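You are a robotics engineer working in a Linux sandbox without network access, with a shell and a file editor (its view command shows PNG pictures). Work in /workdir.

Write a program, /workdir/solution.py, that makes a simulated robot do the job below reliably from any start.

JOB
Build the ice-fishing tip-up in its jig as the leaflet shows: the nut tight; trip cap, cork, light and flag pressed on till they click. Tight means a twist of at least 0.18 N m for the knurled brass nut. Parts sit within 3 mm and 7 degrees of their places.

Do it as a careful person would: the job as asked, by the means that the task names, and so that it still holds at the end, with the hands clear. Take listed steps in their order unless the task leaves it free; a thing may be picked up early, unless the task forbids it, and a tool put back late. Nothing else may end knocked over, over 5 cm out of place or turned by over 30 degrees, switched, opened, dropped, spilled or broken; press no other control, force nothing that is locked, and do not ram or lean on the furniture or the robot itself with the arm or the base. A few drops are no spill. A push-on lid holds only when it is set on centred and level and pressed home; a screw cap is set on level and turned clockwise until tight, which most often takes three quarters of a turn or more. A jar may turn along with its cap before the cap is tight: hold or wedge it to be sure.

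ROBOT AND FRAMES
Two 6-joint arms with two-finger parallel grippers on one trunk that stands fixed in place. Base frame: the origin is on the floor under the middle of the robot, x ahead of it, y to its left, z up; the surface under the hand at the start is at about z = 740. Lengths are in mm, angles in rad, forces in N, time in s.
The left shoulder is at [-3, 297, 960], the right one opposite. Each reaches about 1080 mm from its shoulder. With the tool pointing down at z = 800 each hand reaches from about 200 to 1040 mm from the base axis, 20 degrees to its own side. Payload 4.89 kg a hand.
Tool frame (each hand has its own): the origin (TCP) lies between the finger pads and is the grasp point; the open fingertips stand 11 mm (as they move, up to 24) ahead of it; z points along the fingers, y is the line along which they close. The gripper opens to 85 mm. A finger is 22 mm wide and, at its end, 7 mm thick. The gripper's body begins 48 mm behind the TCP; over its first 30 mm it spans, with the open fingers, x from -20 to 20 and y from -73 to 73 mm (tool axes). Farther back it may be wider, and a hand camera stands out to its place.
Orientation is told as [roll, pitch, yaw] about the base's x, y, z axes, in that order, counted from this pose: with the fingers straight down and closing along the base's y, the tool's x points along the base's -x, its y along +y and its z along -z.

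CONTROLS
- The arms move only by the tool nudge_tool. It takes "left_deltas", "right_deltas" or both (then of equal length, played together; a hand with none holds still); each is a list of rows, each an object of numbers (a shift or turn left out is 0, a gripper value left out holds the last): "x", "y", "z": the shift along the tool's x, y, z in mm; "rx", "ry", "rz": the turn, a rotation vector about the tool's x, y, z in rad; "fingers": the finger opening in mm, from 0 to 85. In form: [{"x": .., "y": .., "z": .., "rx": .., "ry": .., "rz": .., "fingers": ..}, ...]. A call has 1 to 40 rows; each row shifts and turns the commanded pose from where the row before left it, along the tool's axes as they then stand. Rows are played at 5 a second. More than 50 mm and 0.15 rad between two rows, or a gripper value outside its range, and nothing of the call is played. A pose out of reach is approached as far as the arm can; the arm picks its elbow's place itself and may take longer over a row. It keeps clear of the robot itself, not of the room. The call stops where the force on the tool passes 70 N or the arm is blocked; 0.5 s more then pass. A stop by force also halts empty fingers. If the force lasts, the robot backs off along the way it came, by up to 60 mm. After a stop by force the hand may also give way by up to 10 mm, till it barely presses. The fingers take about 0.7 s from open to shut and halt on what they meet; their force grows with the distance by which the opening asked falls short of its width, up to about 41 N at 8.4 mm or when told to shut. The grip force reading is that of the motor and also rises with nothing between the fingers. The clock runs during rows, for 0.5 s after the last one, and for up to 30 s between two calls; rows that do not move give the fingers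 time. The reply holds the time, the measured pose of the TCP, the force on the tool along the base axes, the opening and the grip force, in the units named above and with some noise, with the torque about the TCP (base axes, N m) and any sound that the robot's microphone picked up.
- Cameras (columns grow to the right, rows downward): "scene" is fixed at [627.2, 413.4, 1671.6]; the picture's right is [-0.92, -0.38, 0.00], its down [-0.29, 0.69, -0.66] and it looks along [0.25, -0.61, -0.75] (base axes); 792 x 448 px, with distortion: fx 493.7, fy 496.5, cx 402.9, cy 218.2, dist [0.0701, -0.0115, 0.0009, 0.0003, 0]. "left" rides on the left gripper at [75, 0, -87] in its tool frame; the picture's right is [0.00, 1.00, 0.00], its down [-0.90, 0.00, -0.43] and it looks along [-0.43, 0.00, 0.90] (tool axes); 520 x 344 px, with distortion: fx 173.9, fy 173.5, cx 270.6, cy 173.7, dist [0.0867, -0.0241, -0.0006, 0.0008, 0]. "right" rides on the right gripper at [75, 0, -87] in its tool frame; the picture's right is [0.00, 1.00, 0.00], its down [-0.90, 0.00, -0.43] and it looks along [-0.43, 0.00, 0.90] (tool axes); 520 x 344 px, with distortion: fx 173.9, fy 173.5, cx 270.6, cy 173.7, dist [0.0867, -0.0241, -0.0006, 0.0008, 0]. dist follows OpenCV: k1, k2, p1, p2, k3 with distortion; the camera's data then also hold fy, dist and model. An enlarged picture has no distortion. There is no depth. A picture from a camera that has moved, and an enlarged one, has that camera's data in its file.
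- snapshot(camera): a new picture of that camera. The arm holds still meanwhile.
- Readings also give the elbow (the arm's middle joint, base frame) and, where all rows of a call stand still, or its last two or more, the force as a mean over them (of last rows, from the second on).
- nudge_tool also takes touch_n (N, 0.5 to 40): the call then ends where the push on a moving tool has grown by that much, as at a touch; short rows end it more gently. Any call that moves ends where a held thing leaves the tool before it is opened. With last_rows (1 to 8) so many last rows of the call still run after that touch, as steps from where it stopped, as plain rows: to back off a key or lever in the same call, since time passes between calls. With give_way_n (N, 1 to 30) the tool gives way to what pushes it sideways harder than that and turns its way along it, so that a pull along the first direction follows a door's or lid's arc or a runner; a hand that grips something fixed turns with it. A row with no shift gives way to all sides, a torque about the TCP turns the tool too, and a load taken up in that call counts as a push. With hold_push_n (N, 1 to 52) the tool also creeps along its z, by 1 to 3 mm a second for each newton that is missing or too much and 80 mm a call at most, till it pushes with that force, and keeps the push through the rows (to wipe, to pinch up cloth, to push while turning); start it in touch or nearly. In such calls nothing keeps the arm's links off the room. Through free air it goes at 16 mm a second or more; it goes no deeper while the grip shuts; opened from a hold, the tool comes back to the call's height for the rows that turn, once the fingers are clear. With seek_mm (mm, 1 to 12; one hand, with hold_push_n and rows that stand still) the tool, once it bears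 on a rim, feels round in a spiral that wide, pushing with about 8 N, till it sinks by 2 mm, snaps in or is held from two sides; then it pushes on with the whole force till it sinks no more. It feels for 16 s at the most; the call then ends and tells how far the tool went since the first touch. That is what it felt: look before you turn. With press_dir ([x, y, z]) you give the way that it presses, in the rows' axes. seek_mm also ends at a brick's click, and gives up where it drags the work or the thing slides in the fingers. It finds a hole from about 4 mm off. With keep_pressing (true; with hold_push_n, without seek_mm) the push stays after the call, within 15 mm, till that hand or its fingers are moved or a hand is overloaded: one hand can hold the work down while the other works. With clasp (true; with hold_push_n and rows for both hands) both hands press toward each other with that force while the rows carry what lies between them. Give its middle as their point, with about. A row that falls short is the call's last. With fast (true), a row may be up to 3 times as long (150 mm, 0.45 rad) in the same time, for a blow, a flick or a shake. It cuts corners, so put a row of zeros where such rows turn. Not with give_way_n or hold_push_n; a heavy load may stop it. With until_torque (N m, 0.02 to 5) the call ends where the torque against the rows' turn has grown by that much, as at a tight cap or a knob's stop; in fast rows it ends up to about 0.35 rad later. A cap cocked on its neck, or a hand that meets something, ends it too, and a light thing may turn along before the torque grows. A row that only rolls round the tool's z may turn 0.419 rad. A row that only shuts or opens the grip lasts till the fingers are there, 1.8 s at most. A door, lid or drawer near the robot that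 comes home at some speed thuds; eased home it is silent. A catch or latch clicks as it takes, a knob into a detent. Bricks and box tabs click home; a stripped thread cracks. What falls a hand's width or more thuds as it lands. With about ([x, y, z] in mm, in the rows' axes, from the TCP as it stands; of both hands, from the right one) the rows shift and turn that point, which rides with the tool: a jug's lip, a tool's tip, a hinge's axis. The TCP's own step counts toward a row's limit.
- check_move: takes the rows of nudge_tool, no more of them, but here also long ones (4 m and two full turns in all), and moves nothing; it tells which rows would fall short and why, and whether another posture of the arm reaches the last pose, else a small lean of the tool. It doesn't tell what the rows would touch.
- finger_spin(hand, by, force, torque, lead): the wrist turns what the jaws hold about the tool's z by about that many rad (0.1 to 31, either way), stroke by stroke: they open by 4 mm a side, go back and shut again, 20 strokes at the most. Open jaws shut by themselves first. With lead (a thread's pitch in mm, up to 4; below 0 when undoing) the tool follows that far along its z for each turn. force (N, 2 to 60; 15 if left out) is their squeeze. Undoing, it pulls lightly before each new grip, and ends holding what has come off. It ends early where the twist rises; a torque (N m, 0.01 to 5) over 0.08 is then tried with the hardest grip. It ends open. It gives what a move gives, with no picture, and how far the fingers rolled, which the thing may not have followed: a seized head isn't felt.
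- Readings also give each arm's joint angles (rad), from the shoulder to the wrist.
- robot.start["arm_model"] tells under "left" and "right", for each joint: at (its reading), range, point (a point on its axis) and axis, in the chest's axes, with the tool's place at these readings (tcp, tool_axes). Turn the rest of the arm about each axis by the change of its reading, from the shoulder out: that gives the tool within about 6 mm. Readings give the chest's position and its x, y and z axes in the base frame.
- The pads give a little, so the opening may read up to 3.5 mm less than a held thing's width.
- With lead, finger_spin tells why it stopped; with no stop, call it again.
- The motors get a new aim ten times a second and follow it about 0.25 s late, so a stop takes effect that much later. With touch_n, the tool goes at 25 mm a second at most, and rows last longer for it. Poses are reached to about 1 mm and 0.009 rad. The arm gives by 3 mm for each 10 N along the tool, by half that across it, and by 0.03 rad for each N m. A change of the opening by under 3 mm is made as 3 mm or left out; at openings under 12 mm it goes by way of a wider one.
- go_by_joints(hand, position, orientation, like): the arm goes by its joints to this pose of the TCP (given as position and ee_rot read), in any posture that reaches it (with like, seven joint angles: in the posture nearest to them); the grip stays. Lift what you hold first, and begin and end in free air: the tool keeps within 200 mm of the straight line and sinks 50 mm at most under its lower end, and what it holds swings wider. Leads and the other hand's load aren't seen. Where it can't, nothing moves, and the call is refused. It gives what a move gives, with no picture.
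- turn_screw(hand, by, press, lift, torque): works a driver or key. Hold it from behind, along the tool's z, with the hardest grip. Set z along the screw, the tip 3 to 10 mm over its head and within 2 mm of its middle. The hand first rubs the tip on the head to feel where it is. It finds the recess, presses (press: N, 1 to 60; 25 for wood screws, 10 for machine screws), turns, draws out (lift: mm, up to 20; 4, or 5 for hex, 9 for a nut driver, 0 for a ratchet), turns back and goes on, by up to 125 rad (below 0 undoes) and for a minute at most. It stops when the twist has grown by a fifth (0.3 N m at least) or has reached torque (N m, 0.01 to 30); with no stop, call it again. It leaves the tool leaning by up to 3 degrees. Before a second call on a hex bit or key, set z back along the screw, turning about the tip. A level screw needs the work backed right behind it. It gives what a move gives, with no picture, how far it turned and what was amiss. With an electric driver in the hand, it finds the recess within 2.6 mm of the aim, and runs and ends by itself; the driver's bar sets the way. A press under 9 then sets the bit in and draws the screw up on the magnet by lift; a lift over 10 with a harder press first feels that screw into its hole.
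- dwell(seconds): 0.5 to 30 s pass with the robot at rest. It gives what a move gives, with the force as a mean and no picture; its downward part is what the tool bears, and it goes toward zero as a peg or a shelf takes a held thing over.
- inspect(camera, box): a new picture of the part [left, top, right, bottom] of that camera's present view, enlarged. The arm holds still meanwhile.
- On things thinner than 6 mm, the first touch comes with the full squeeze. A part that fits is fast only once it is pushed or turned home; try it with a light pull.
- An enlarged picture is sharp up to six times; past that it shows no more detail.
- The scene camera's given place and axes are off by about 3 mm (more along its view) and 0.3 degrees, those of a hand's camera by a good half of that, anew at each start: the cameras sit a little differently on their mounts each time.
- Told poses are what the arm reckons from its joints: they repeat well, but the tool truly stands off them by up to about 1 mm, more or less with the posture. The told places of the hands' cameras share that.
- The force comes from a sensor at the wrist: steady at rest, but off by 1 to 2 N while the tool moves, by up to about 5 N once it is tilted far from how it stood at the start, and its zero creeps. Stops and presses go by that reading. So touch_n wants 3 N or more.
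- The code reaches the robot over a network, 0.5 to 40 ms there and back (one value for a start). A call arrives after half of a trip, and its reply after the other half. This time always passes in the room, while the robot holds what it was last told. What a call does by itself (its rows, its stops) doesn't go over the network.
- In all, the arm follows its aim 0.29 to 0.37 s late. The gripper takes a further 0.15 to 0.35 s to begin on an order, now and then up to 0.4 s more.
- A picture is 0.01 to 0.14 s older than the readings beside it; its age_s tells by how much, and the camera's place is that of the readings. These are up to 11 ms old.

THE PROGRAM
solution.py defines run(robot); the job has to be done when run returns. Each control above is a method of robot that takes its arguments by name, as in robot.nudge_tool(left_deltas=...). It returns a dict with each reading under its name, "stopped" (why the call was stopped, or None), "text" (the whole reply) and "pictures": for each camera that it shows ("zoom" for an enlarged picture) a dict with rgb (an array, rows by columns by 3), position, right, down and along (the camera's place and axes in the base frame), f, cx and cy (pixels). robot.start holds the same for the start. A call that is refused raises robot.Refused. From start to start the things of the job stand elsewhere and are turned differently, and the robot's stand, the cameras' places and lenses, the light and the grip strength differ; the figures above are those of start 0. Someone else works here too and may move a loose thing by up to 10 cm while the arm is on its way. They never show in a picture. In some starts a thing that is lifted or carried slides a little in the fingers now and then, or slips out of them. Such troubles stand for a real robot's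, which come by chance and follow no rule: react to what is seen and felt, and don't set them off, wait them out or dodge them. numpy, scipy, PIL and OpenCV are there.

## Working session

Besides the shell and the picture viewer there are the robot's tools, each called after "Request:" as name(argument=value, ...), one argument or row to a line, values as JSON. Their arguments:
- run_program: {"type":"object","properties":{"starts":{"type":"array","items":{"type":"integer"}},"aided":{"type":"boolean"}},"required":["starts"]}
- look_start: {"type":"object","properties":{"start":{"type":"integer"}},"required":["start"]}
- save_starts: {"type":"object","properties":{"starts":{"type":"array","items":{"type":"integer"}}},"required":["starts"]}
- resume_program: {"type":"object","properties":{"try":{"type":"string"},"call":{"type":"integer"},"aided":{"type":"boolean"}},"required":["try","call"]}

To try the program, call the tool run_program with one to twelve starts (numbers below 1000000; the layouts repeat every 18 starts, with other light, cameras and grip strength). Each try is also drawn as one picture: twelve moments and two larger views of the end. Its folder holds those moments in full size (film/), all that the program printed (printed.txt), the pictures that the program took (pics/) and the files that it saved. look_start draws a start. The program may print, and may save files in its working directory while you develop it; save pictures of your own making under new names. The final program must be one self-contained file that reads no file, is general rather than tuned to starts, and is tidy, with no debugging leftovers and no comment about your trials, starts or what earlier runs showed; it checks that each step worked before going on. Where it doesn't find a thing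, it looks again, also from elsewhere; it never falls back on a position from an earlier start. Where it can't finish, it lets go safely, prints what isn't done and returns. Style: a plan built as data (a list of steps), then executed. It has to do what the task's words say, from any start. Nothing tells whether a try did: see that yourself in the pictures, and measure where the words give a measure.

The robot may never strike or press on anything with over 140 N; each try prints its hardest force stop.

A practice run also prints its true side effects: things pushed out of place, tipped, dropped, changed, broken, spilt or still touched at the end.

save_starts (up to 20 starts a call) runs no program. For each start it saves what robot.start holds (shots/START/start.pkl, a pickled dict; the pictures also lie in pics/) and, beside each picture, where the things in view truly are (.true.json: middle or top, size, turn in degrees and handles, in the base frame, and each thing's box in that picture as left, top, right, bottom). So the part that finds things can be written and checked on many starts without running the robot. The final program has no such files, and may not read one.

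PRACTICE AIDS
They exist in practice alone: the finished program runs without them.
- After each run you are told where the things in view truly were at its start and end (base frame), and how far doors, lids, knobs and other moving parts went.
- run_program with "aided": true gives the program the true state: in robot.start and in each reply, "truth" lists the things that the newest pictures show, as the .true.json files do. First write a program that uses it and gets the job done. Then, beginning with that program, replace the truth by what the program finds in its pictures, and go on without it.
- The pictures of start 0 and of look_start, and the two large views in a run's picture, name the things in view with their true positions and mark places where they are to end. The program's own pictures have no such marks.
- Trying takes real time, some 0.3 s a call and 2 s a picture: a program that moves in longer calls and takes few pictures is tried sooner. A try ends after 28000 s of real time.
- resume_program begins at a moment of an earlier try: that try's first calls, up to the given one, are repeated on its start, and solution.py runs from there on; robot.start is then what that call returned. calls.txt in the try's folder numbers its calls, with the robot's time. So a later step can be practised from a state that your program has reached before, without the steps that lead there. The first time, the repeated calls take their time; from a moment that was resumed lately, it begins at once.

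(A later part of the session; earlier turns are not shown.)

```bash
cd /workdir; cat src/10_geometry.py src/20_parts.py src/25_plan.py
```

```text
import heapq
import itertools
import math
from dataclasses import dataclass, field, replace
from functools import cached_property, lru_cache

import cv2
import numpy as np
from scipy.spatial.transform import Rotation

# ---------------------------------------------------------------------------
# Frames. A pose is a 4 x 4 matrix; lengths are in mm, turns in degrees.
# ---------------------------------------------------------------------------

X, Y, Z = np.eye(3)
FINGERS_DOWN = np.diag([-1.0, 1.0, -1.0, 1.0])


def unit(v):
    return v / np.maximum(np.linalg.norm(v, axis=-1, keepdims=True), 1e-9)


def shift(x=0.0, y=0.0, z=0.0):
    pose = np.eye(4)
    pose[:3, 3] = x, y, z
    return pose


def turn(axis, degrees=1.0):
    pose = np.eye(4)
    pose[:3, :3] = cv2.Rodrigues(np.asarray(axis, float) * math.radians(degrees))[0]
    return pose


def inverse(pose):
    return np.linalg.inv(pose)


def cross(a, b):
    return np.array([a[1] * b[2] - a[2] * b[1], a[2] * b[0] - a[0] * b[2], a[0] * b[1] - a[1] * b[0]])


def carry(pose, points):
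    return np.asarray(points) @ pose[:3, :3].T + pose[:3, 3]


def turn_of(pose):
    """The pose's rotation vector in rad."""
    return Rotation.from_matrix(pose[:3, :3]).as_rotvec()


def heading(v):
    return math.degrees(math.atan2(v[1], v[0]))


def angle_between(a, b):
    return math.degrees(math.acos(np.clip(unit(a) @ unit(b), -1, 1)))


def swing(a, b):
    """The least turn that takes direction a to direction b."""
    return turn(unit(cross(a, b)), angle_between(a, b))


def about(point, rotation):
    return shift(*point) @ rotation @ shift(*-np.asarray(point, float))


def spaced(low, high, step):
    """Middles of equal cells that are about a step long."""
    n = max(1, round((high - low) / step))
    return low + (np.arange(n) + 0.5) * (high - low) / n


def outline_of(points):
    """Convex outline, seen from above and counterclockwise."""
    return cv2.convexHull(np.asarray(points, np.float32)[:, :2].copy())[:, 0].astype(float)


def depth_in(outline, points):
    """How far each point lies inside a convex outline; negative outside."""
    inward = unit(np.roll(outline, -1, axis=0) - outline)[:, ::-1] * (-1, 1)
    return (points[..., :2] @ inward.T - (outline * inward).sum(axis=1)).min(axis=-1)


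def grid_in(outline, step, z):
    sides = [spaced(low, high, step) for low, high in zip(outline.min(axis=0), outline.max(axis=0))]
    points = np.stack(np.meshgrid(*sides, [z]), axis=-1).reshape(-1, 3)
    return points[depth_in(outline, points) > 0]


# ---------------------------------------------------------------------------
# Shapes. One description serves both for seeing a thing and for avoiding it.
# ---------------------------------------------------------------------------

def slab(start, ray, half):
    """Stretch of each ray that lies within +-half, for every coordinate."""
    ray = np.where(np.abs(ray) < 1e-9, 1e-9, ray)
    a, b = (-half - start) / ray, (half - start) / ray
    return np.minimum(a, b), np.maximum(a, b)


def outside(excess):
    """Signed distance from the amounts by which a point exceeds each extent."""
    return np.sqrt(sum(np.maximum(e, 0) ** 2 for e in excess)) + np.minimum(np.maximum.reduce(excess), 0)


class Block:
    """A box given by its ranges in x, y and z."""

    def __init__(self, x, y, z, colour=None, pose=np.eye(4)):
        spans = np.array([(-s / 2, s / 2) if np.isscalar(s) else sorted(s) for s in (x, y, z)], float)
        self.half = (spans[:, 1] - spans[:, 0]) / 2
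        self.pose = pose @ shift(*spans.mean(axis=1))
        self.colour = colour

    def distance(self, p):
        return outside([np.abs(p[..., i]) - self.half[i] for i in range(3)])

    def crossing(self, start, ray, shrink):
        near, far = slab(start, ray, np.maximum(self.half - shrink, 0.05))
        return near.max(axis=1), far.min(axis=1)

    def hull(self):
        return np.array(list(itertools.product((-1, 1), repeat=3))) * self.half

    def creases(self, step):
        for i in range(3):
            along = spaced(-self.half[i], self.half[i], step)
            for corner in self.hull():
                if corner[i] > 0:
                    points = np.tile(corner, (len(along), 1))
                    points[:, i] = along
                    yield points, np.tile(np.eye(3)[i], (len(along), 1))

    def contours(self, eye, step):
        return []

    def faces(self, step):
        for i, side in itertools.product(range(3), (-1, 1)):
            axes = [[side * h] if k == i else spaced(-h, h, step) for k, h in enumerate(self.half)]
            points = np.array(list(itertools.product(*axes)))
            yield points, np.tile(side * np.eye(3)[i], (len(points), 1))


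class Round:
    """A cylinder or cone along z, with diameters at its two ends and maybe a bore."""

    def __init__(self, z, diameter, colour=None, bore=0.0, pose=np.eye(4)):
        self.radii = np.broadcast_to(diameter, 2) / 2
        self.half = (z[1] - z[0]) / 2
        self.pose = pose @ shift(z=z[0] + self.half)
        self.colour, self.bore = colour, bore / 2

    def radius(self, z):
        return np.interp(z, (-self.half, self.half), self.radii)

    @staticmethod
    def circle(radius, z, step):
        a = spaced(0, 2 * math.pi, min(step / radius, 0.8))
        out = np.stack([np.cos(a), np.sin(a), 0 * a], axis=1)
        return out * radius + Z * z, out

    def distance(self, p):
        return outside([np.hypot(p[..., 0], p[..., 1]) - self.radii.max(), np.abs(p[..., 2]) - self.half])

    def crossing(self, start, ray, shrink):
        radius = self.radii.mean() - max(shrink, np.ptp(self.radii) / 2)
        a = np.maximum((ray[:, :2] ** 2).sum(axis=1), 1e-9)
        middle = -(start[:, :2] * ray[:, :2]).sum(axis=1) / a
        square = middle ** 2 - ((start[:, :2] ** 2).sum(axis=1) - radius ** 2) / a
        reach = np.where(square > 0, np.sqrt(np.abs(square)), -1)
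        near, far = slab(start[:, 2], ray[:, 2], max(self.half - shrink, 0.01))
        return np.maximum(near, middle - reach), np.minimum(far, middle + reach)

    def hull(self):
        return np.vstack([self.circle(r, z, 0.3 * r)[0] for r, z in zip(self.radii, (-self.half, self.half))])

    def creases(self, step):
        for radius, z in zip(self.radii, (-self.half, self.half)):
            for r in (radius, self.bore) if self.bore else (radius,):
                points, out = self.circle(r, z, step)
                yield points, np.cross(Z, out)

    def contours(self, eye, step):
        slope = (self.radii[1] - self.radii[0]) / (2 * self.half)
        cosine = (self.radii.mean() + slope * eye[2]) / max(math.hypot(*eye[:2]), 1e-6)
        if abs(cosine) < 1 and self.half > 1:
            z = spaced(-self.half, self.half, step)
            for side in (-1, 1):
                a = math.atan2(eye[1], eye[0]) + side * math.acos(cosine)
                out = np.array([math.cos(a), math.sin(a), 0])
                yield np.outer(self.radius(z), out) + np.outer(z, Z), np.tile(unit(Z + slope * out), (len(z), 1))

    def faces(self, step):
        if self.half > 0.2:
            for z in spaced(-self.half, self.half, step):
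                yield self.circle(self.radius(z), z, step)
        for radius, side in zip(self.radii, (-1, 1)):
            for r in spaced(self.bore, radius, step):
                points, _ = self.circle(r, side * self.half, step)
                yield points, np.tile(side * Z, (len(points), 1))


class Shape:
    """A union of solids; step is the spacing of the points that stand for it."""

    def __init__(self, solids, step):
        self.solids, self.step = solids, step
        self.local = [inverse(s.pose) for s in solids]
        self.hull = np.vstack([carry(s.pose, s.hull()) for s in solids])
        self.middle = (self.hull.min(axis=0) + self.hull.max(axis=0)) / 2
        self.half = np.ptp(self.hull, axis=0) / 2
        self.radius = np.linalg.norm(self.hull - self.middle, axis=1).max()

    def distance(self, points):
        return np.minimum.reduce([s.distance(carry(t, points)) for s, t in zip(self.solids, self.local)])

    def nearest(self, points, far):
        """Distance of the nearest point, or far if that is less."""
        points = points[(np.abs(points - self.middle) < self.half + far).all(axis=1)]
        return min(far, self.distance(points).min()) if len(points) else far

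    def hides(self, points, eye, shrink=0.35):
        """Which points the shape covers for an eye; all in the shape's frame."""
        hidden = np.zeros(len(points), bool)
        rays = eye - points
        share = np.clip(((self.middle - points) * rays).sum(axis=1) / (rays ** 2).sum(axis=1), 0, 1)
        if not (np.linalg.norm(points + share[:, None] * rays - self.middle, axis=1) < self.radius).any():
            return hidden
        for solid, local in zip(self.solids, self.local):
            start = carry(local, points)
            near, far = solid.crossing(start, carry(local, eye) - start, shrink)
            hidden |= np.maximum(near, 1e-3) < np.minimum(far, 1)
        return hidden

    def gather(self, pieces_of):
        """Points, their directions and their solids' numbers, over all solids."""
        pieces = [(carry(s.pose, p), d @ s.pose[:3, :3].T, np.full(len(p), i))
                  for i, s in enumerate(self.solids) for p, d in pieces_of(s, self.local[i])]
        pieces.append((np.empty((0, 3)), np.empty((0, 3)), np.empty(0, int)))
        return [np.concatenate(column) for column in zip(*pieces)]

    @cached_property
    def creases(self):
        return self.gather(lambda s, _: s.creases(self.step / 2))

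    @cached_property
    def skin(self):
        points, normals, owner = self.gather(lambda s, _: s.faces(self.step))
        bare = self.distance(points + 0.3 * normals) > -0.05 - 0.5 * self.taper
        return points[bare], normals[bare], owner[bare]

    @cached_property
    def taper(self):
        return 2 * max([np.ptp(s.radii) for s in self.solids if isinstance(s, Round)], default=0)

    @cached_property
    def cloud(self):
        return np.vstack([self.skin[0], self.creases[0][::2], self.hull])

    def edges(self, eye):
        """Points and tangents of the edges that an eye sees."""
        contours = self.gather(lambda s, local: s.contours(carry(local, eye), self.step / 2))
        points, tangents = (np.vstack([self.creases[i], contours[i]]) for i in (0, 1))
        seen = ~self.hides(points, eye)
        return points[seen], tangents[seen]


def gap(one, other, far):
    """Distance between two (shape, pose) pairs, or far if that is less."""
    (shape, pose), (other_shape, other_pose) = one, other
    relative = inverse(other_pose) @ pose
    far = other_shape.nearest(carry(relative, shape.cloud), far)
    return far if far < 0 else shape.nearest(carry(inverse(relative), other_shape.cloud), far)
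# ---------------------------------------------------------------------------
# The kit. A part's frame has its origin under the part and z up, as it is built in.
# ---------------------------------------------------------------------------

TABLE = 740.0
UPRIGHT, UPSIDE_DOWN, ON_SIDE = np.eye(4), turn(X, 180), turn(Y, 90)


@dataclass(frozen=True, eq=False)
class Rest:
    """A way of lying about: how the thing is tipped, after how many degrees it looks the same, and its support."""
    tipped: np.ndarray
    period: float = 360.0
    lift: float = 0.0


@dataclass(frozen=True, eq=False)
class Grip:
    """Where the pads meet a part. The frame's y is the closing line and its x runs along the part.

    A grip that doesn't build only serves to move the part. With a skew, the pads come at an angle and square it.
    """
    frame: np.ndarray
    width: float
    builds: bool = True
    skew: np.ndarray = None

    def squared(self, pose):
        """The part's pose once the fingers have shut."""
        return pose if self.skew is None else pose @ self.frame @ self.skew @ inverse(self.frame)


@dataclass(frozen=True, eq=False)
class Thing:
    """Rests are in order of likelihood. It looks the same when turned about z by a multiple of period.

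    Let go in one of its leanings, it tips over onto its next side.
    """
    name: str
    shape: Shape
    rests: tuple
    grips: tuple = ()
    period: float = 360.0
    reversible: bool = False
    leanings: tuple = ()

    def likes(self, pose, step=30):
        """The poses in which it would look just as in this one."""
        sides = [UPRIGHT] + [about(self.shape.middle, UPSIDE_DOWN)] * self.reversible
        return [pose @ turn(Z, yaw) @ side for side in sides for yaw in np.arange(0, 360, self.period or step)]

    def laid(self, rest):
        """Its pose in that rest, over the origin of a table's frame."""
        middle = carry(rest.tipped, self.shape.middle)
        return shift(-middle[0], -middle[1], rest.lift - carry(rest.tipped, self.shape.hull)[:, 2].min()) @ rest.tipped


def grips_round(z, diameter, step=15, builds=True, skew=None):
    return tuple(Grip(shift(z=z) @ turn(Z, a) @ turn(Y, -90), diameter, builds, skew) for a in range(0, 180, step))


def moving_grips(*sections):
    """Further grips for a round part that lies on its side, at some (z, diameter) sections."""
    skews = [None] + [turn(Z, angle) for angle in (-40, -25, 25, 40)]
    return sum((grips_round(z, diameter, builds=False, skew=skew) for z, diameter in sections for skew in skews), ())


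def grip_ends(length):
    return (Grip(shift(z=length / 2) @ turn(X, 90), length, builds=False),)


def ring(x, z, diameter, colour=None, bore=0.0):
    return Round((z - 0.05, z + 0.05), diameter, colour, bore, shift(x))


def stick(length, bridge, colour):
    """A stick along x with a half lap; bridge is the height range that is left in the middle."""
    return [Block((11.3, length / 2), 22, (0, 19.6), colour), Block((-11.3, -length / 2), 22, (0, 19.6), colour),
            Block(22.6, 22, bridge, colour), ring(0, bridge[0], 8.6), ring(0, bridge[1], 8.6)]


def stick_grips():
    """Grips for building, for a far reach at a slant, and shallow ones for turning a stick over."""
    places = (-27, 27, -60, 60, -90, 90)
    return (tuple(Grip(shift(x, 0, 10), 22.0, builds=abs(x) < 40) for x in places)
            + tuple(Grip(shift(x, 0, 17), 22.0, False, turn(X, roll)) for x in places for roll in (-21, -13, 13, 21))
            + tuple(Grip(shift(x, 0, 1), 22.0, builds=False) for x in places)
            + tuple(Grip(shift(x, y, 10) @ turn(X, 90), 20.0, builds=False) for x in places for y in (-8, 8)))


def jig_solids():
    solids = [Block(70, 250, (0, 4.3), "wood"), Block(48, 48, (4.3, 28.2), "umber"), Block(16, 16, (28.15, 28.25))]
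    for end in (-1, 1):
        solids.append(Block(40, (end * 98, end * 112), (4.3, 109.6), "wood"))
        solids += [Block((side * 11.5, side * 20), (end * 98, end * 112), (109.6, 120), "umber") for side in (-1, 1)]
    return solids


STICK_RESTS = (Rest(UPRIGHT), Rest(turn(X, 90)), Rest(turn(X, -90)), Rest(UPSIDE_DOWN))
STICK_LEANINGS = tuple(Rest(turn(X, roll)) for roll in (-36, 36, -126, 126))
WASHER_RESTS = (Rest(UPRIGHT, 0, lift=14), Rest(UPRIGHT, 0))
PEG_HOLES = {"green": -105.0, "white": -62.0, "red": 105.0}

JIG = Thing("jig", Shape(jig_solids(), 7), (Rest(UPRIGHT, 180),))
HOLDER = Thing("shaft holder", Shape([Block(200, 40, (0, 23.5), "wood")], 7), (Rest(UPRIGHT, 180),))
RACK = Thing("washer rack", Shape([Block(106, 24, (0, 3.5), "wood"), Block(106, (3, 7), (3.5, 14), "wood"),
                                   Block(106, (-7, -3), (3.5, 14), "wood")], 5), (Rest(UPRIGHT, 180),))
STAND_SHEET = Block(420, 3, (0, 305), "paper", shift(y=-94.5) @ turn(X, -29.1))
STAND = Thing("leaflet stand", Shape([Block(420, 192, (0, 1.5), "paper"), STAND_SHEET], 18), (Rest(UPRIGHT),))
STAND_RIBS = Shape([Block(8, (-80, 0), (0, 200), pose=shift(x, 96) @ turn(X, 28)) for x in (-126, 126)], 12)

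SHAFT = Thing("spool shaft", Shape([
    Block(15, 15, (0, 24), "brass"), Round((24, 28.7), 28, "brass"), Round((28.7, 127), 8, "steel"),
    Round((127, 157.5), 8, "steel"), Round((157.5, 158.5), (8, 6), "steel")], 3.5),
    (Rest(UPRIGHT, 0, lift=5), Rest(turn(Y, 94))), grips_round(140, 8) + grips_round(100, 8) + grips_round(55, 8), 90)
SPOOL = Thing("line spool", Shape([
    Round((0, 2.6), 58, "white", 9), Round((2.6, 19.3), 51.4), Round((19.3, 22), 58, "white"),
    Round((22, 35.7), 24, "white", 9)], 4),
    (Rest(UPRIGHT, 0), Rest(UPSIDE_DOWN, 0), Rest(ON_SIDE)), grips_round(29, 24) + grips_round(13, 58) + grip_ends(36), 0)
RED_WASHER = Thing("red drag washer", Shape([Round((0, 3.8), 28, "red", 9)], 2.5),
                   WASHER_RESTS, grips_round(3.8, 28), 0, reversible=True)
TUBE = Thing("black guide tube", Shape([Round((0, 35.7), 18, "black", 9)], 2.5),
             (Rest(UPRIGHT, 0), Rest(ON_SIDE, 180)), grips_round(26, 18) + grips_round(18, 18) + grip_ends(36), 0,
             reversible=True)
PALE_STICK = Thing("pale cross stick", Shape(stick(270, (0, 9.6), "pale"), 5),
                   STICK_RESTS, stick_grips(), 180, leanings=STICK_LEANINGS)
ORANGE_STICK = Thing("orange flag stick", Shape(
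    stick(250, (10, 19.6), "orange") + [ring(x, 19.65, 20, colour, 6.3) for colour, x in PEG_HOLES.items()], 5),
    STICK_RESTS, stick_grips(), leanings=STICK_LEANINGS)
STEEL_WASHER = Thing("steel top washer", Shape([Round((0, 3.8), 22, "steel", 9)], 2.5),
                     WASHER_RESTS, grips_round(3.8, 22), 0, reversible=True)
NUT = Thing("knurled brass nut", Shape([Round((0, 3.5), 18, "brass", 8), Round((3.5, 13.7), 27.7, "brass", 8)], 2.5),
            (Rest(UPRIGHT, 0), Rest(UPSIDE_DOWN, 0), Rest(ON_SIDE)),
            grips_round(9, 28) + grips_round(4.5, 28, builds=False) + grips_round(12.7, 28, builds=False), 0)
CAP = Thing("black trip cap", Shape([
    Round((0, 17.7), 16, "black"), Round((-34, 34), 3.2, "steel", pose=shift(z=14.4) @ ON_SIDE)], 2.5),
    (Rest(UPRIGHT, 180), Rest(UPSIDE_DOWN, 180), Rest(turn(X, 90))),
    tuple(Grip(shift(z=10) @ turn(Z, a) @ turn(Y, -90), 16.0) for a in (0, -15, 15)) + grip_ends(18)
    + (Grip(shift(z=14.4) @ turn(Z, 90) @ turn(Y, -90), 68.0, builds=False),
       Grip(shift(z=4) @ turn(Z, 90) @ turn(Y, -90), 16.0, builds=False)), 180)
CORK = Thing("hook cork", Shape([Round((0, 14.2), 5.8, "pale"), Round((14.2, 35.8), (18.2, 20.5), "pale")], 2.5),
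             (Rest(turn(Y, 86)), Rest(UPSIDE_DOWN, 0)),
             grips_round(30, 20) + moving_grips((39, 20), (24, 19.5), (6, 6), (-1, 6)) + grip_ends(36), 0)
LIGHT = Thing("green strike light", Shape([
    Round((0, 13.8), 5.7, "black"), Round((13.8, 32), 17.7, "black"), Round((32, 44), 16, "green"),
    Round((44, 49), (16, 8), "green")], 2.5), (Rest(turn(Y, 91)),),
    grips_round(30, 18) + moving_grips((47, 16), (39, 16), (28, 18), (19, 18), (6, 6), (-1, 6)) + grip_ends(49), 0)
FLAG = Thing("red signal flag", Shape([
    Round((0, 13.5), 5.7, "steel"), Round((13.5, 35.3), 20.6, "red"), Round((35.3, 113), 4.2, "white"),
    Round((113, 127.5), 12, "red"), Block((2, 50), 1, (65, 105), "red")], 3),
    (Rest(turn(Y, 92) @ turn(Z, 80)), Rest(turn(Y, 92) @ turn(Z, -80))),
    grips_round(30, 21, step=5) + moving_grips((24, 21), (6, 6), (120, 12)))
# ---------------------------------------------------------------------------
# The leaflet, step by step.
# ---------------------------------------------------------------------------

@dataclass(frozen=True, eq=False)
class Step:
    """The part goes to seat, a pose in the frame of base. It first engages entry mm above that."""
    part: Thing
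    base: Thing
    seat: np.ndarray
    entry: float
    finish: str

    def goal(self, bench):
        return bench.poses[self.base] @ self.seat


PLAN = [
    Step(SHAFT, JIG, shift(z=5), 24, "lay"),
    Step(SPOOL, SHAFT, shift(z=29.7), 129, "lay"),
    Step(RED_WASHER, SHAFT, shift(z=66), 93, "lay"),
    Step(TUBE, SHAFT, shift(z=70), 89, "lay"),
    Step(PALE_STICK, SHAFT, shift(z=106) @ turn(Z, 90), 53, "lay"),
    Step(ORANGE_STICK, SHAFT, shift(z=106) @ turn(Z, 180), 43, "lay"),
    Step(STEEL_WASHER, SHAFT, shift(z=126), 33, "lay"),
    Step(NUT, SHAFT, shift(z=130), 29, "screw"),
    Step(CAP, SHAFT, shift(z=149.5), 9, "press"),
    Step(CORK, ORANGE_STICK, shift(PEG_HOLES["white"], 0, 6), 14, "press"),
    Step(LIGHT, ORANGE_STICK, shift(PEG_HOLES["green"], 0, 6), 14, "press"),
    Step(FLAG, ORANGE_STICK, shift(PEG_HOLES["red"], 0, 6), 14, "press"),
]
```

```bash
cd /workdir; cat src/80_hand.py
```

```text
# ---------------------------------------------------------------------------
# Handling: take a part, keep track of it in the fingers, and put it down.
# ---------------------------------------------------------------------------

TOUCH = 5.0
SEEN = 0.35
GRIPPED = np.array([0.4, 0.5, 0.4, 0.4, 0.7, 0.5])
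SLIDING = np.array([3, 0.3, 3, 0.3, 3, 0.3])


@dataclass
class Hold:
    """A part in the fingers: where it came from, its pose in the hand, and how pictures misread that pose."""
    part: Thing
    transfer: Transfer
    origin: np.ndarray
    held: np.ndarray
    misread: np.ndarray = field(default_factory=lambda: np.eye(4))


def centred(held, grip):
    """The pose in the hand after the fingers have pushed the part to their middle and squared it."""
    frame = held @ grip.frame
    squared = about(frame[:3, 3], swing(frame[:3, 1], Y * np.sign(frame[1, 1])))
    return shift(y=-frame[1, 3]) @ squared @ held


def fallen(part, pose):
    """The pose brought straight down to the table."""
    return shift(z=TABLE - underside(part, pose)) @ pose


class Handler(Scout):
    hold = None

    @property
    def load(self):
        return self.hold and (self.hold.part.shape, self.hold.held)

    def is_holding(self):
        return self.arm.opening > self.hold.transfer.grip.width - 5

    def take(self, part, transfer, views, fitted=True):
        """Grasp and lift a loose part that the views show; fitted asks for its exact pose in the hand."""
        arm, pose = self.arm, self.bench.poses[part]
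        self.set_fingers(transfer.opening)
        self.bench = replace(self.bench, failures=self.bench.failures + (transfer.tool_at(pose),))
        self.travel(transfer.tool_at(pose, HOVER))
        last = self.without([arm.look(carry(pose, part.shape.hull))], part)
        pose = self.refined(views + last, part, pose, 2.5)
        if edge_support(last, part.shape, settled(last, part, pose, 2.5)) < SEEN:
            raise Trouble(f"the {part.name} has moved")
        self.note(part, pose)
        self.grasp(part, transfer)
        if fitted:
            self.learn_hold()
        lifted = shift(z=3) @ arm.aim
        arm.play([lifted] + straight(lifted, transfer.tool_at(pose, HOVER), 10))
        self.check_grip()

    def grasp(self, part, transfer):
        """From the hovering pose, close the fingers on a part."""
        arm, pose = self.arm, self.bench.poses[part]
        tool, above = transfer.tool_at(pose), transfer.tool_at(pose, HOVER)
        if not arm.play([above] + straight(above, tool, 6), touch_n=TOUCH + 2):
            arm.settle(tool)
        if np.linalg.norm((arm.pose - tool)[:3, 3]) < 3:
            arm.fingers(0)
            self.hold = Hold(part, transfer, pose, centred(inverse(arm.pose) @ pose, transfer.grip))
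            if self.is_holding() and arm.opening < transfer.grip.width + 2:
                return self.note(part, None)
            self.hold = None
            arm.fingers(transfer.opening)
        arm.line(above, 12)
        raise Trouble(f"the {part.name} wasn't grasped")

    def hand_view(self):
        near = carry(self.hold.held, self.hold.part.shape.cloud)
        near = near[np.linalg.norm(near, axis=1) < 130]
        return self.without([self.arm.look(carry(self.arm.pose, near))], self.hold.part)

    def learn_hold(self):
        """Refine the pose in the hand, and note how a free fit reads it, if the part is well seen there."""
        hold, views = self.hold, self.hand_view()
        shape, tool = hold.part.shape, views[0].tool
        pose = fit_edges(views, shape, tool @ hold.held, GRIPPED, 2.5, tool[:3, :3])
        read = fit_edges(views, shape, pose, SLIDING, 4, tool[:3, :3])
        if edge_support(views, shape, read) > BORNE_OUT and np.linalg.norm(carry(read - pose, shape.middle)) < 4.5:
            hold.held, hold.misread = inverse(tool) @ pose, inverse(pose) @ read

    def follow_slide(self):
        """Look whether the part has slid in the fingers, and take account of it."""
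        hold, views = self.hold, self.hand_view()
        shape, tool = hold.part.shape, views[0].tool
        fits = []
        for x, z in ((0, 0), (-5, 0), (5, 0), (0, 5), (-5, 5), (5, 5)):
            pose = fit_edges(views, shape, tool @ shift(x, 0, z) @ hold.held @ hold.misread, SLIDING, 4, tool[:3, :3])
            support = edge_support(views, shape, pose) + edge_support(views, shape, pose, [tool[:3, 0], tool[:3, 2]])
            fits.append((support / 2 + 0.15 * (x == z == 0), pose))
        support, pose = max(fits, key=lambda fit: fit[0])
        if support < SEEN:
            raise Trouble(f"the {hold.part.name} has turned in the fingers")
        hold.held = inverse(tool) @ pose @ inverse(hold.misread)

    def check_grip(self):
        if not self.is_holding():
            raise Trouble(f"the {self.hold.part.name} has slipped out")

    def bring(self, goal, height):
        """Carry the part to a height over a pose."""
        self.travel(shift(z=height) @ goal @ inverse(self.hold.held))
        self.check_grip()

    def height(self, goal):
        """How far the held part is above a pose."""
        return (self.arm.pose @ self.hold.held)[2, 3] - goal[2, 3]

    def lower(self, goal, to, force=TOUCH, step=1.0):
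        """Go down till the part is at that height over a pose, or touches."""
        self.check_grip()
        self.arm.line(shift(z=to - self.height(goal)) @ self.arm.aim, step, touch_n=force)
        self.check_grip()

    def let_go(self, pose, leave):
        arm, hold = self.arm, self.hold
        arm.fingers(hold.transfer.grip.width + LETTING_GO)
        self.hold = None
        self.note(hold.part, pose)
        arm.line(shift(*leave * HOVER) @ arm.aim, 12, touch_n=2 * TOUCH)

    def set_down(self, goal, leave, anyhow=False):
        """Put the part down by touch."""
        self.bring(goal, 20 + ENTRY_GAP)
        self.lower(goal, 10, step=4)
        if self.height(goal) < 13:
            self.lower(goal, -6, 3.5)
        if self.height(goal) > 9 and not anyhow:
            self.arm.line(shift(z=20) @ self.arm.aim)
            raise Trouble(f"something lies where the {self.hold.part.name} was to be put")
        self.let_go(goal, leave)

    def free_hand(self):
        """After trouble: put back what is still held, or note about where it fell."""
        arm, hold = self.arm, self.hold
        if hold is None:
            return
        arm.call("dwell", seconds=1.5)
        if arm.opening > 2:
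            hold.transfer = replace(hold.transfer, grip=replace(hold.transfer.grip, width=arm.opening))
        try:
            self.check_grip()
            self.set_down(hold.transfer.grip.squared(hold.origin), hold.transfer.come, anyhow=True)
        except Trouble:
            pose = fallen(hold.part, arm.pose @ hold.held)
            if self.is_holding():
                arm.line(pose @ inverse(hold.held), 4, touch_n=TOUCH)
            self.let_go(pose, Z)
```

```bash
cd /workdir; cat src/90_build.py
```

```text
# ---------------------------------------------------------------------------
# Building: bring each part to its seat, finish it and check it.
# ---------------------------------------------------------------------------

ATTEMPTS = 8
NUT_TORQUE, THREAD_PITCH = 0.3, 1.25
PRESSES = (14.0, 22.0, 32.0)


def is_askew(error):
    return np.hypot(*error[:2, 3]) > 3 or np.linalg.norm(turn_of(error)) > math.radians(6)


def seat_fit(views, step, goal):
    """Edge support and pose of a part that sits on or over its seat, however high and however turned."""
    part = step.part
    give = np.array([1, 1, 3, 1, 1, 0.01 if part is SHAFT or not part.period else 2])

    def fit(height, yaw, ways):
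        pose = fit_edges(views, part.shape, shift(z=height) @ goal @ turn(Z, yaw), give, 3.5)
        return edge_support(views, part.shape, pose, ways), pose, height, yaw

    best = max((fit(height, 0, [Z]) for height in range(0, min(step.entry, 40), 5)), key=lambda f: f[0] + 0.15 * (f[2] == 0))
    if step.finish == "press" and part.period:
        yaw = max((fit(best[2], yaw, []) for yaw in range(0, int(part.period), 9)), key=lambda f: f[0] + 0.05 * (f[3] == 0))[3]
        best = fit(best[2], yaw, [Z])
    return best[:2]


class Builder(Handler):
    offered = None
    fastened = False

    def persist(self, work, step):
        """Repeat some work on a step till it tells that it is done."""
        for attempt in range(ATTEMPTS):
            try:
                if work(step):
                    return
            except Trouble as trouble:
                print(f"Setback: {trouble}.")
                self.free_hand()
                if attempt == 3:
                    self.look_again([later.part for later in PLAN[PLAN.index(step) + 1:]])
        raise Trouble(f"the {step.part.name} can't be put in place")

    def clear(self, step):
        """Before building, move a part that lies on the jig, or would be roofed or shut in by the growing tip-up."""
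        part, later = step.part, foreseen(self.bench, step)
        if (pose := self.bench.poses.get(part)) is None:
            self.locate(part)
            return False
        site = [JIG] + PARTS[:PARTS.index(part)]
        apart = min(gap((part.shape, pose), (thing.shape, fallen(thing, later.poses[thing])), 120) for thing in site)
        if apart < 120 and (apart < 10 or not (building(later, step).search(pose, EASY) or staging(later, step, later))):
            self.stage(step, self.locate(part))
        return True

    def stage(self, step, views):
        """Move a part to where it is easy to take, if there is a way."""
        if transfer := staging(self.bench, step, foreseen(self.bench, step)):
            self.take(step.part, transfer, views, fitted=False)
            self.set_down(transfer.goal, transfer.leave)
        return bool(transfer)

    def neighbours(self, step):
        """The later steps whose parts lie close to this part or to its seat, nearest first."""
        poses, shape = self.bench.poses, step.part.shape
        gaps = {later: min(gap((later.part.shape, poses[later.part]), (shape, pose), 70)
                           for pose in (poses[step.part], step.goal(self.bench)))
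                for later in PLAN[PLAN.index(step) + 1:] if later.part in poses}
        return sorted((later for later in gaps if gaps[later] < 70), key=gaps.get)

    def fetch(self, step):
        """Take the part with a hold that builds it in; where there is none, first move it or a neighbour."""
        part = step.part
        for moves in range(4):
            views = self.locate(part)
            planner, pose = building(self.bench, step), self.bench.poses[part]
            transfer = planner.search(pose, EASY + 2 * moves)
            if not transfer and moves < 3 and self.stage(step, views):
                continue
            if transfer := transfer or planner.search(pose):
                self.take(part, transfer, views)
                return transfer
            if not any(self.stage(later, self.locate(later.part)) for later in self.neighbours(step)):
                break
        raise Trouble(f"there is no way to take the {part.name}")

    def build(self, step):
        """One round of work on a step: bring the part, or check it and mend what is amiss."""
        finish, mend = {"lay": (self.lay, self.lay_anew), "screw": (self.screw, self.screw_anew),
                        "press": (self.press, self.press_on_top)}[step.finish]
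        pose = self.offered and self.find_on_seat(step)
        error = None if pose is None else inverse(step.goal(self.bench)) @ pose
        if pose is None or is_askew(error) and step.entry < HOVER:
            self.find_hole(step)
            self.enter(step, self.fetch(step))
            finish(self.offered)
        elif is_askew(error) or error[2, 3] > 2.5 or not (step.finish == "lay" or self.fastened):
            mend(step, self.offered, pose[2, 3] - self.offered.goal[2, 3])
        else:
            self.offered = None
        return self.offered is None

    def find_hole(self, step):
        """Tightening and pressing shift the flag stick, so its holes are looked at anew."""
        if step.base is ORANGE_STICK:
            views = self.close_looks(step.base, carry(step.goal(self.bench), [Z * 14]), border=40)
            pose = fit_edges(views, step.base.shape, self.bench.poses[step.base], np.array([1, 1, 0.3, 0.2, 0.2, 1.5]), 4)
            if edge_support(views, step.base.shape, pose) < SEEN:
                raise Trouble(f"the hole for the {step.part.name} isn't seen")
            self.note(step.base, pose)

    def enter(self, step, transfer):
        """Set the part on the shaft or into its hole: by sight, then also by feel."""
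        arm, goal = self.arm, transfer.goal
        self.bring(goal, step.entry + ENTRY_GAP)
        self.offered, self.fastened, arm.heard = transfer, False, ""
        remedies = [None, self.feel, self.feel, lambda: self.wiggle(goal, 47 if step.part is SHAFT else 3)]
        for remedy in remedies:
            self.follow_slide()
            arm.settle(shift(z=step.entry + 4) @ goal @ inverse(self.hold.held), point=self.hold.held[:3, 3])
            self.lower(goal, max(step.entry - 8, transfer.slide))
            if remedy and self.height(goal) > step.entry - 3.5:
                remedy()
            if self.height(goal) <= step.entry - 3.5:
                return
            arm.line(shift(z=ENTRY_GAP) @ arm.aim)
        raise Trouble(f"the {step.part.name} doesn't go in")

    def push(self, poses, force, **options):
        """Go through poses while pushing straight down."""
        arm = self.arm
        arm.play(poses, hold_push_n=force, press_dir=[float(v) for v in -arm.aim[2, :3]], **options)
        self.check_grip()

    def feel(self):
        self.push([self.arm.aim] * 2, 8, seek_mm=4)

    def wiggle(self, goal, degrees):
        """Turn the part to and fro under a light push, till its sides meet their guides."""
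        start, centre = self.arm.aim, goal[:3, 3]
        angles = degrees * np.sin(np.linspace(0, 2 * math.pi, 40))
        poses = [about(centre, turn(Z, angle)) @ start for angle in angles]
        free = itertools.takewhile(lambda pose: self.bench.room(pose, self.arm.opening) > 0, poses[1:])
        self.push(poses[:1] + list(free), TOUCH, until_torque=0.4)

    def lay(self, transfer):
        """Lower the part till it rests, or as far as the fingers have room."""
        goal = transfer.goal
        for degrees in (0, 1.2, 3):
            if degrees and self.height(goal) > transfer.slide + 3:
                self.wiggle(goal, degrees)
            if self.height(goal) > transfer.slide + 3:
                self.lower(goal, transfer.slide or -3, TOUCH + 3, 3)
        self.let_go(goal, transfer.leave)

    def hover_over(self, transfer, height, opening):
        """Go to where the hand left the part, and give the transfer that takes it from there."""
        transfer = replace(transfer, come=transfer.leave, opening=opening)
        self.set_fingers(opening)
        self.travel(transfer.tool_at(shift(z=height) @ transfer.goal, HOVER))
        return transfer

    def lay_anew(self, step, transfer, height):
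        transfer = self.hover_over(transfer, height, transfer.grip.width + LETTING_GO)
        self.note(step.part, shift(z=height) @ transfer.goal)
        self.grasp(step.part, transfer)
        self.lay(transfer)

    def screw(self, transfer):
        """Lower the nut onto the thread, let go of it and tighten it."""
        self.lower(transfer.goal, 0, 4)
        height = self.height(transfer.goal)
        self.arm.fingers(transfer.grip.width + 8)
        self.note(self.hold.part, transfer.goal)
        self.hold = None
        self.tighten(transfer, height)

    def screw_anew(self, step, transfer, height):
        """Go on turning the nut; one that went tight too high up is first turned back."""
        self.hover_over(transfer, height, transfer.grip.width + LETTING_GO)
        self.arm.line(transfer.tool_at(shift(z=height) @ transfer.goal), 6, touch_n=TOUCH)
        if self.fastened:
            self.arm.call("finger_spin", hand=HAND, by=-4, force=40, torque=2 * NUT_TORQUE, lead=-THREAD_PITCH)
        self.tighten(transfer, height)

    def tighten(self, transfer, height):
        """With the hand centred on the shaft, turn the nut till the twist has risen."""
        arm = self.arm
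        for _ in range(5):
            arm.settle(transfer.tool_at(shift(z=max(height, 0.5)) @ transfer.goal))
            arm.call("finger_spin", hand=HAND, by=20, force=20, torque=NUT_TORQUE, lead=THREAD_PITCH)
            self.fastened = "rose to the torque" in arm.reading["text"]
            if self.fastened:
                break
            height -= 18 * THREAD_PITCH / (2 * math.pi)
        arm.line(shift(z=HOVER) @ arm.aim, 12, touch_n=2 * TOUCH)

    def has_clicked(self):
        return "snap" in self.arm.heard or "click" in self.arm.heard

    def press(self, transfer):
        """Press the part down ever harder till it clicks, unless it slides in the fingers."""
        goal = transfer.goal
        for force in PRESSES:
            if not self.has_clicked() and self.height(goal) > -4:
                self.lower(goal, self.height(goal) - 8 - force, force)
        self.fastened = self.has_clicked()
        self.let_go(goal, transfer.leave)

    def press_on_top(self, step, transfer, height):
        """Press on the part's top with the shut fingertips, harder than any of the catches needs."""
        arm, others = self.arm, self.bench.but({step.part: None})
        top = carry(transfer.goal, Z * (step.part.shape.hull[:, 2].max() + height))
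        azimuth = heading(top - others.kinematics.base)
        tools = [facing(top, azimuth, tilt, roll, fingertip(0), 0) for tilt in (0, 10, 20, 30) for roll in (0, 90, -90)]
        self.set_fingers(0)
        if not any(others.room(tool, 0) > 3 and self.go(shift(z=15) @ tool) for tool in tools):
            raise Trouble(f"the top of the {step.part.name} is out of reach")
        above = arm.aim
        arm.line(shift(z=-20) @ above, 2, touch_n=TOUCH)
        self.fastened = bool(arm.line(shift(z=-39) @ arm.aim, 1, touch_n=40)) or self.has_clicked()
        arm.line(shift(z=20) @ above, 12)

    def find_on_seat(self, step):
        """The part's pose on or over its seat, or None. The same pictures serve to place the shaft anew."""
        part, goal, shaft = step.part, step.goal(self.bench), self.bench.poses.get(SHAFT)
        points = carry(goal, part.shape.cloud)
        views = self.close_looks(part, np.vstack([points, carry(goal, [Z * (step.entry + 2)])]))
        support, pose = seat_fit(views, step, goal)
        if support < (SEEN if pose[2, 3] < goal[2, 3] + 2.5 else BORNE_OUT):
            if part in self.bench.poses:
                self.note(part, fallen(part, self.bench.poses[part]))
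            return None
        self.note(part, pose)
        if step.base is SHAFT:
            give = np.array([0.3, 0.3, 0.1, 0.3, 0.3, 0.01])
            self.note(SHAFT, fit_edges(self.without(views, SHAFT), SHAFT.shape, shaft, give, 2))
        return pose

    def withdraw(self):
        """Leave the hand empty, open and well clear of the work."""
        self.free_hand()
        if not any(self.go(self.bench.station(azimuth, 550, 1120)) for azimuth in (0, 25, -25)):
            self.arm.line(shift(z=HOVER) @ self.arm.aim, 12, touch_n=TOUCH)
        self.set_fingers(OPEN)


def park(robot):
    """Take the idle arm out of the way."""
    arm = Arm(robot, OTHER_HAND)
    arm.line(shift(*arm.pose[:2, 3], 1150) @ FINGERS_DOWN)
    arm.line(shift(330, 520, 1150) @ FINGERS_DOWN)


def run(robot):
    builder, todo = Builder(robot), list(PLAN)
    try:
        park(robot)
        builder.survey()
        for step in PLAN[1:]:
            builder.persist(builder.clear, step)
        for step in PLAN:
            builder.persist(builder.build, step)
            todo.remove(step)
    except (Trouble, robot.Refused) as trouble:
        print(f"Giving up: {trouble}.")
    try:
        builder.withdraw()
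    except (Trouble, robot.Refused) as trouble:
        print(f"The hand isn't clear: {trouble}.")
    print(f"Not done: {', '.join(step.part.name for step in todo)}." if todo else "The tip-up is built.")
```

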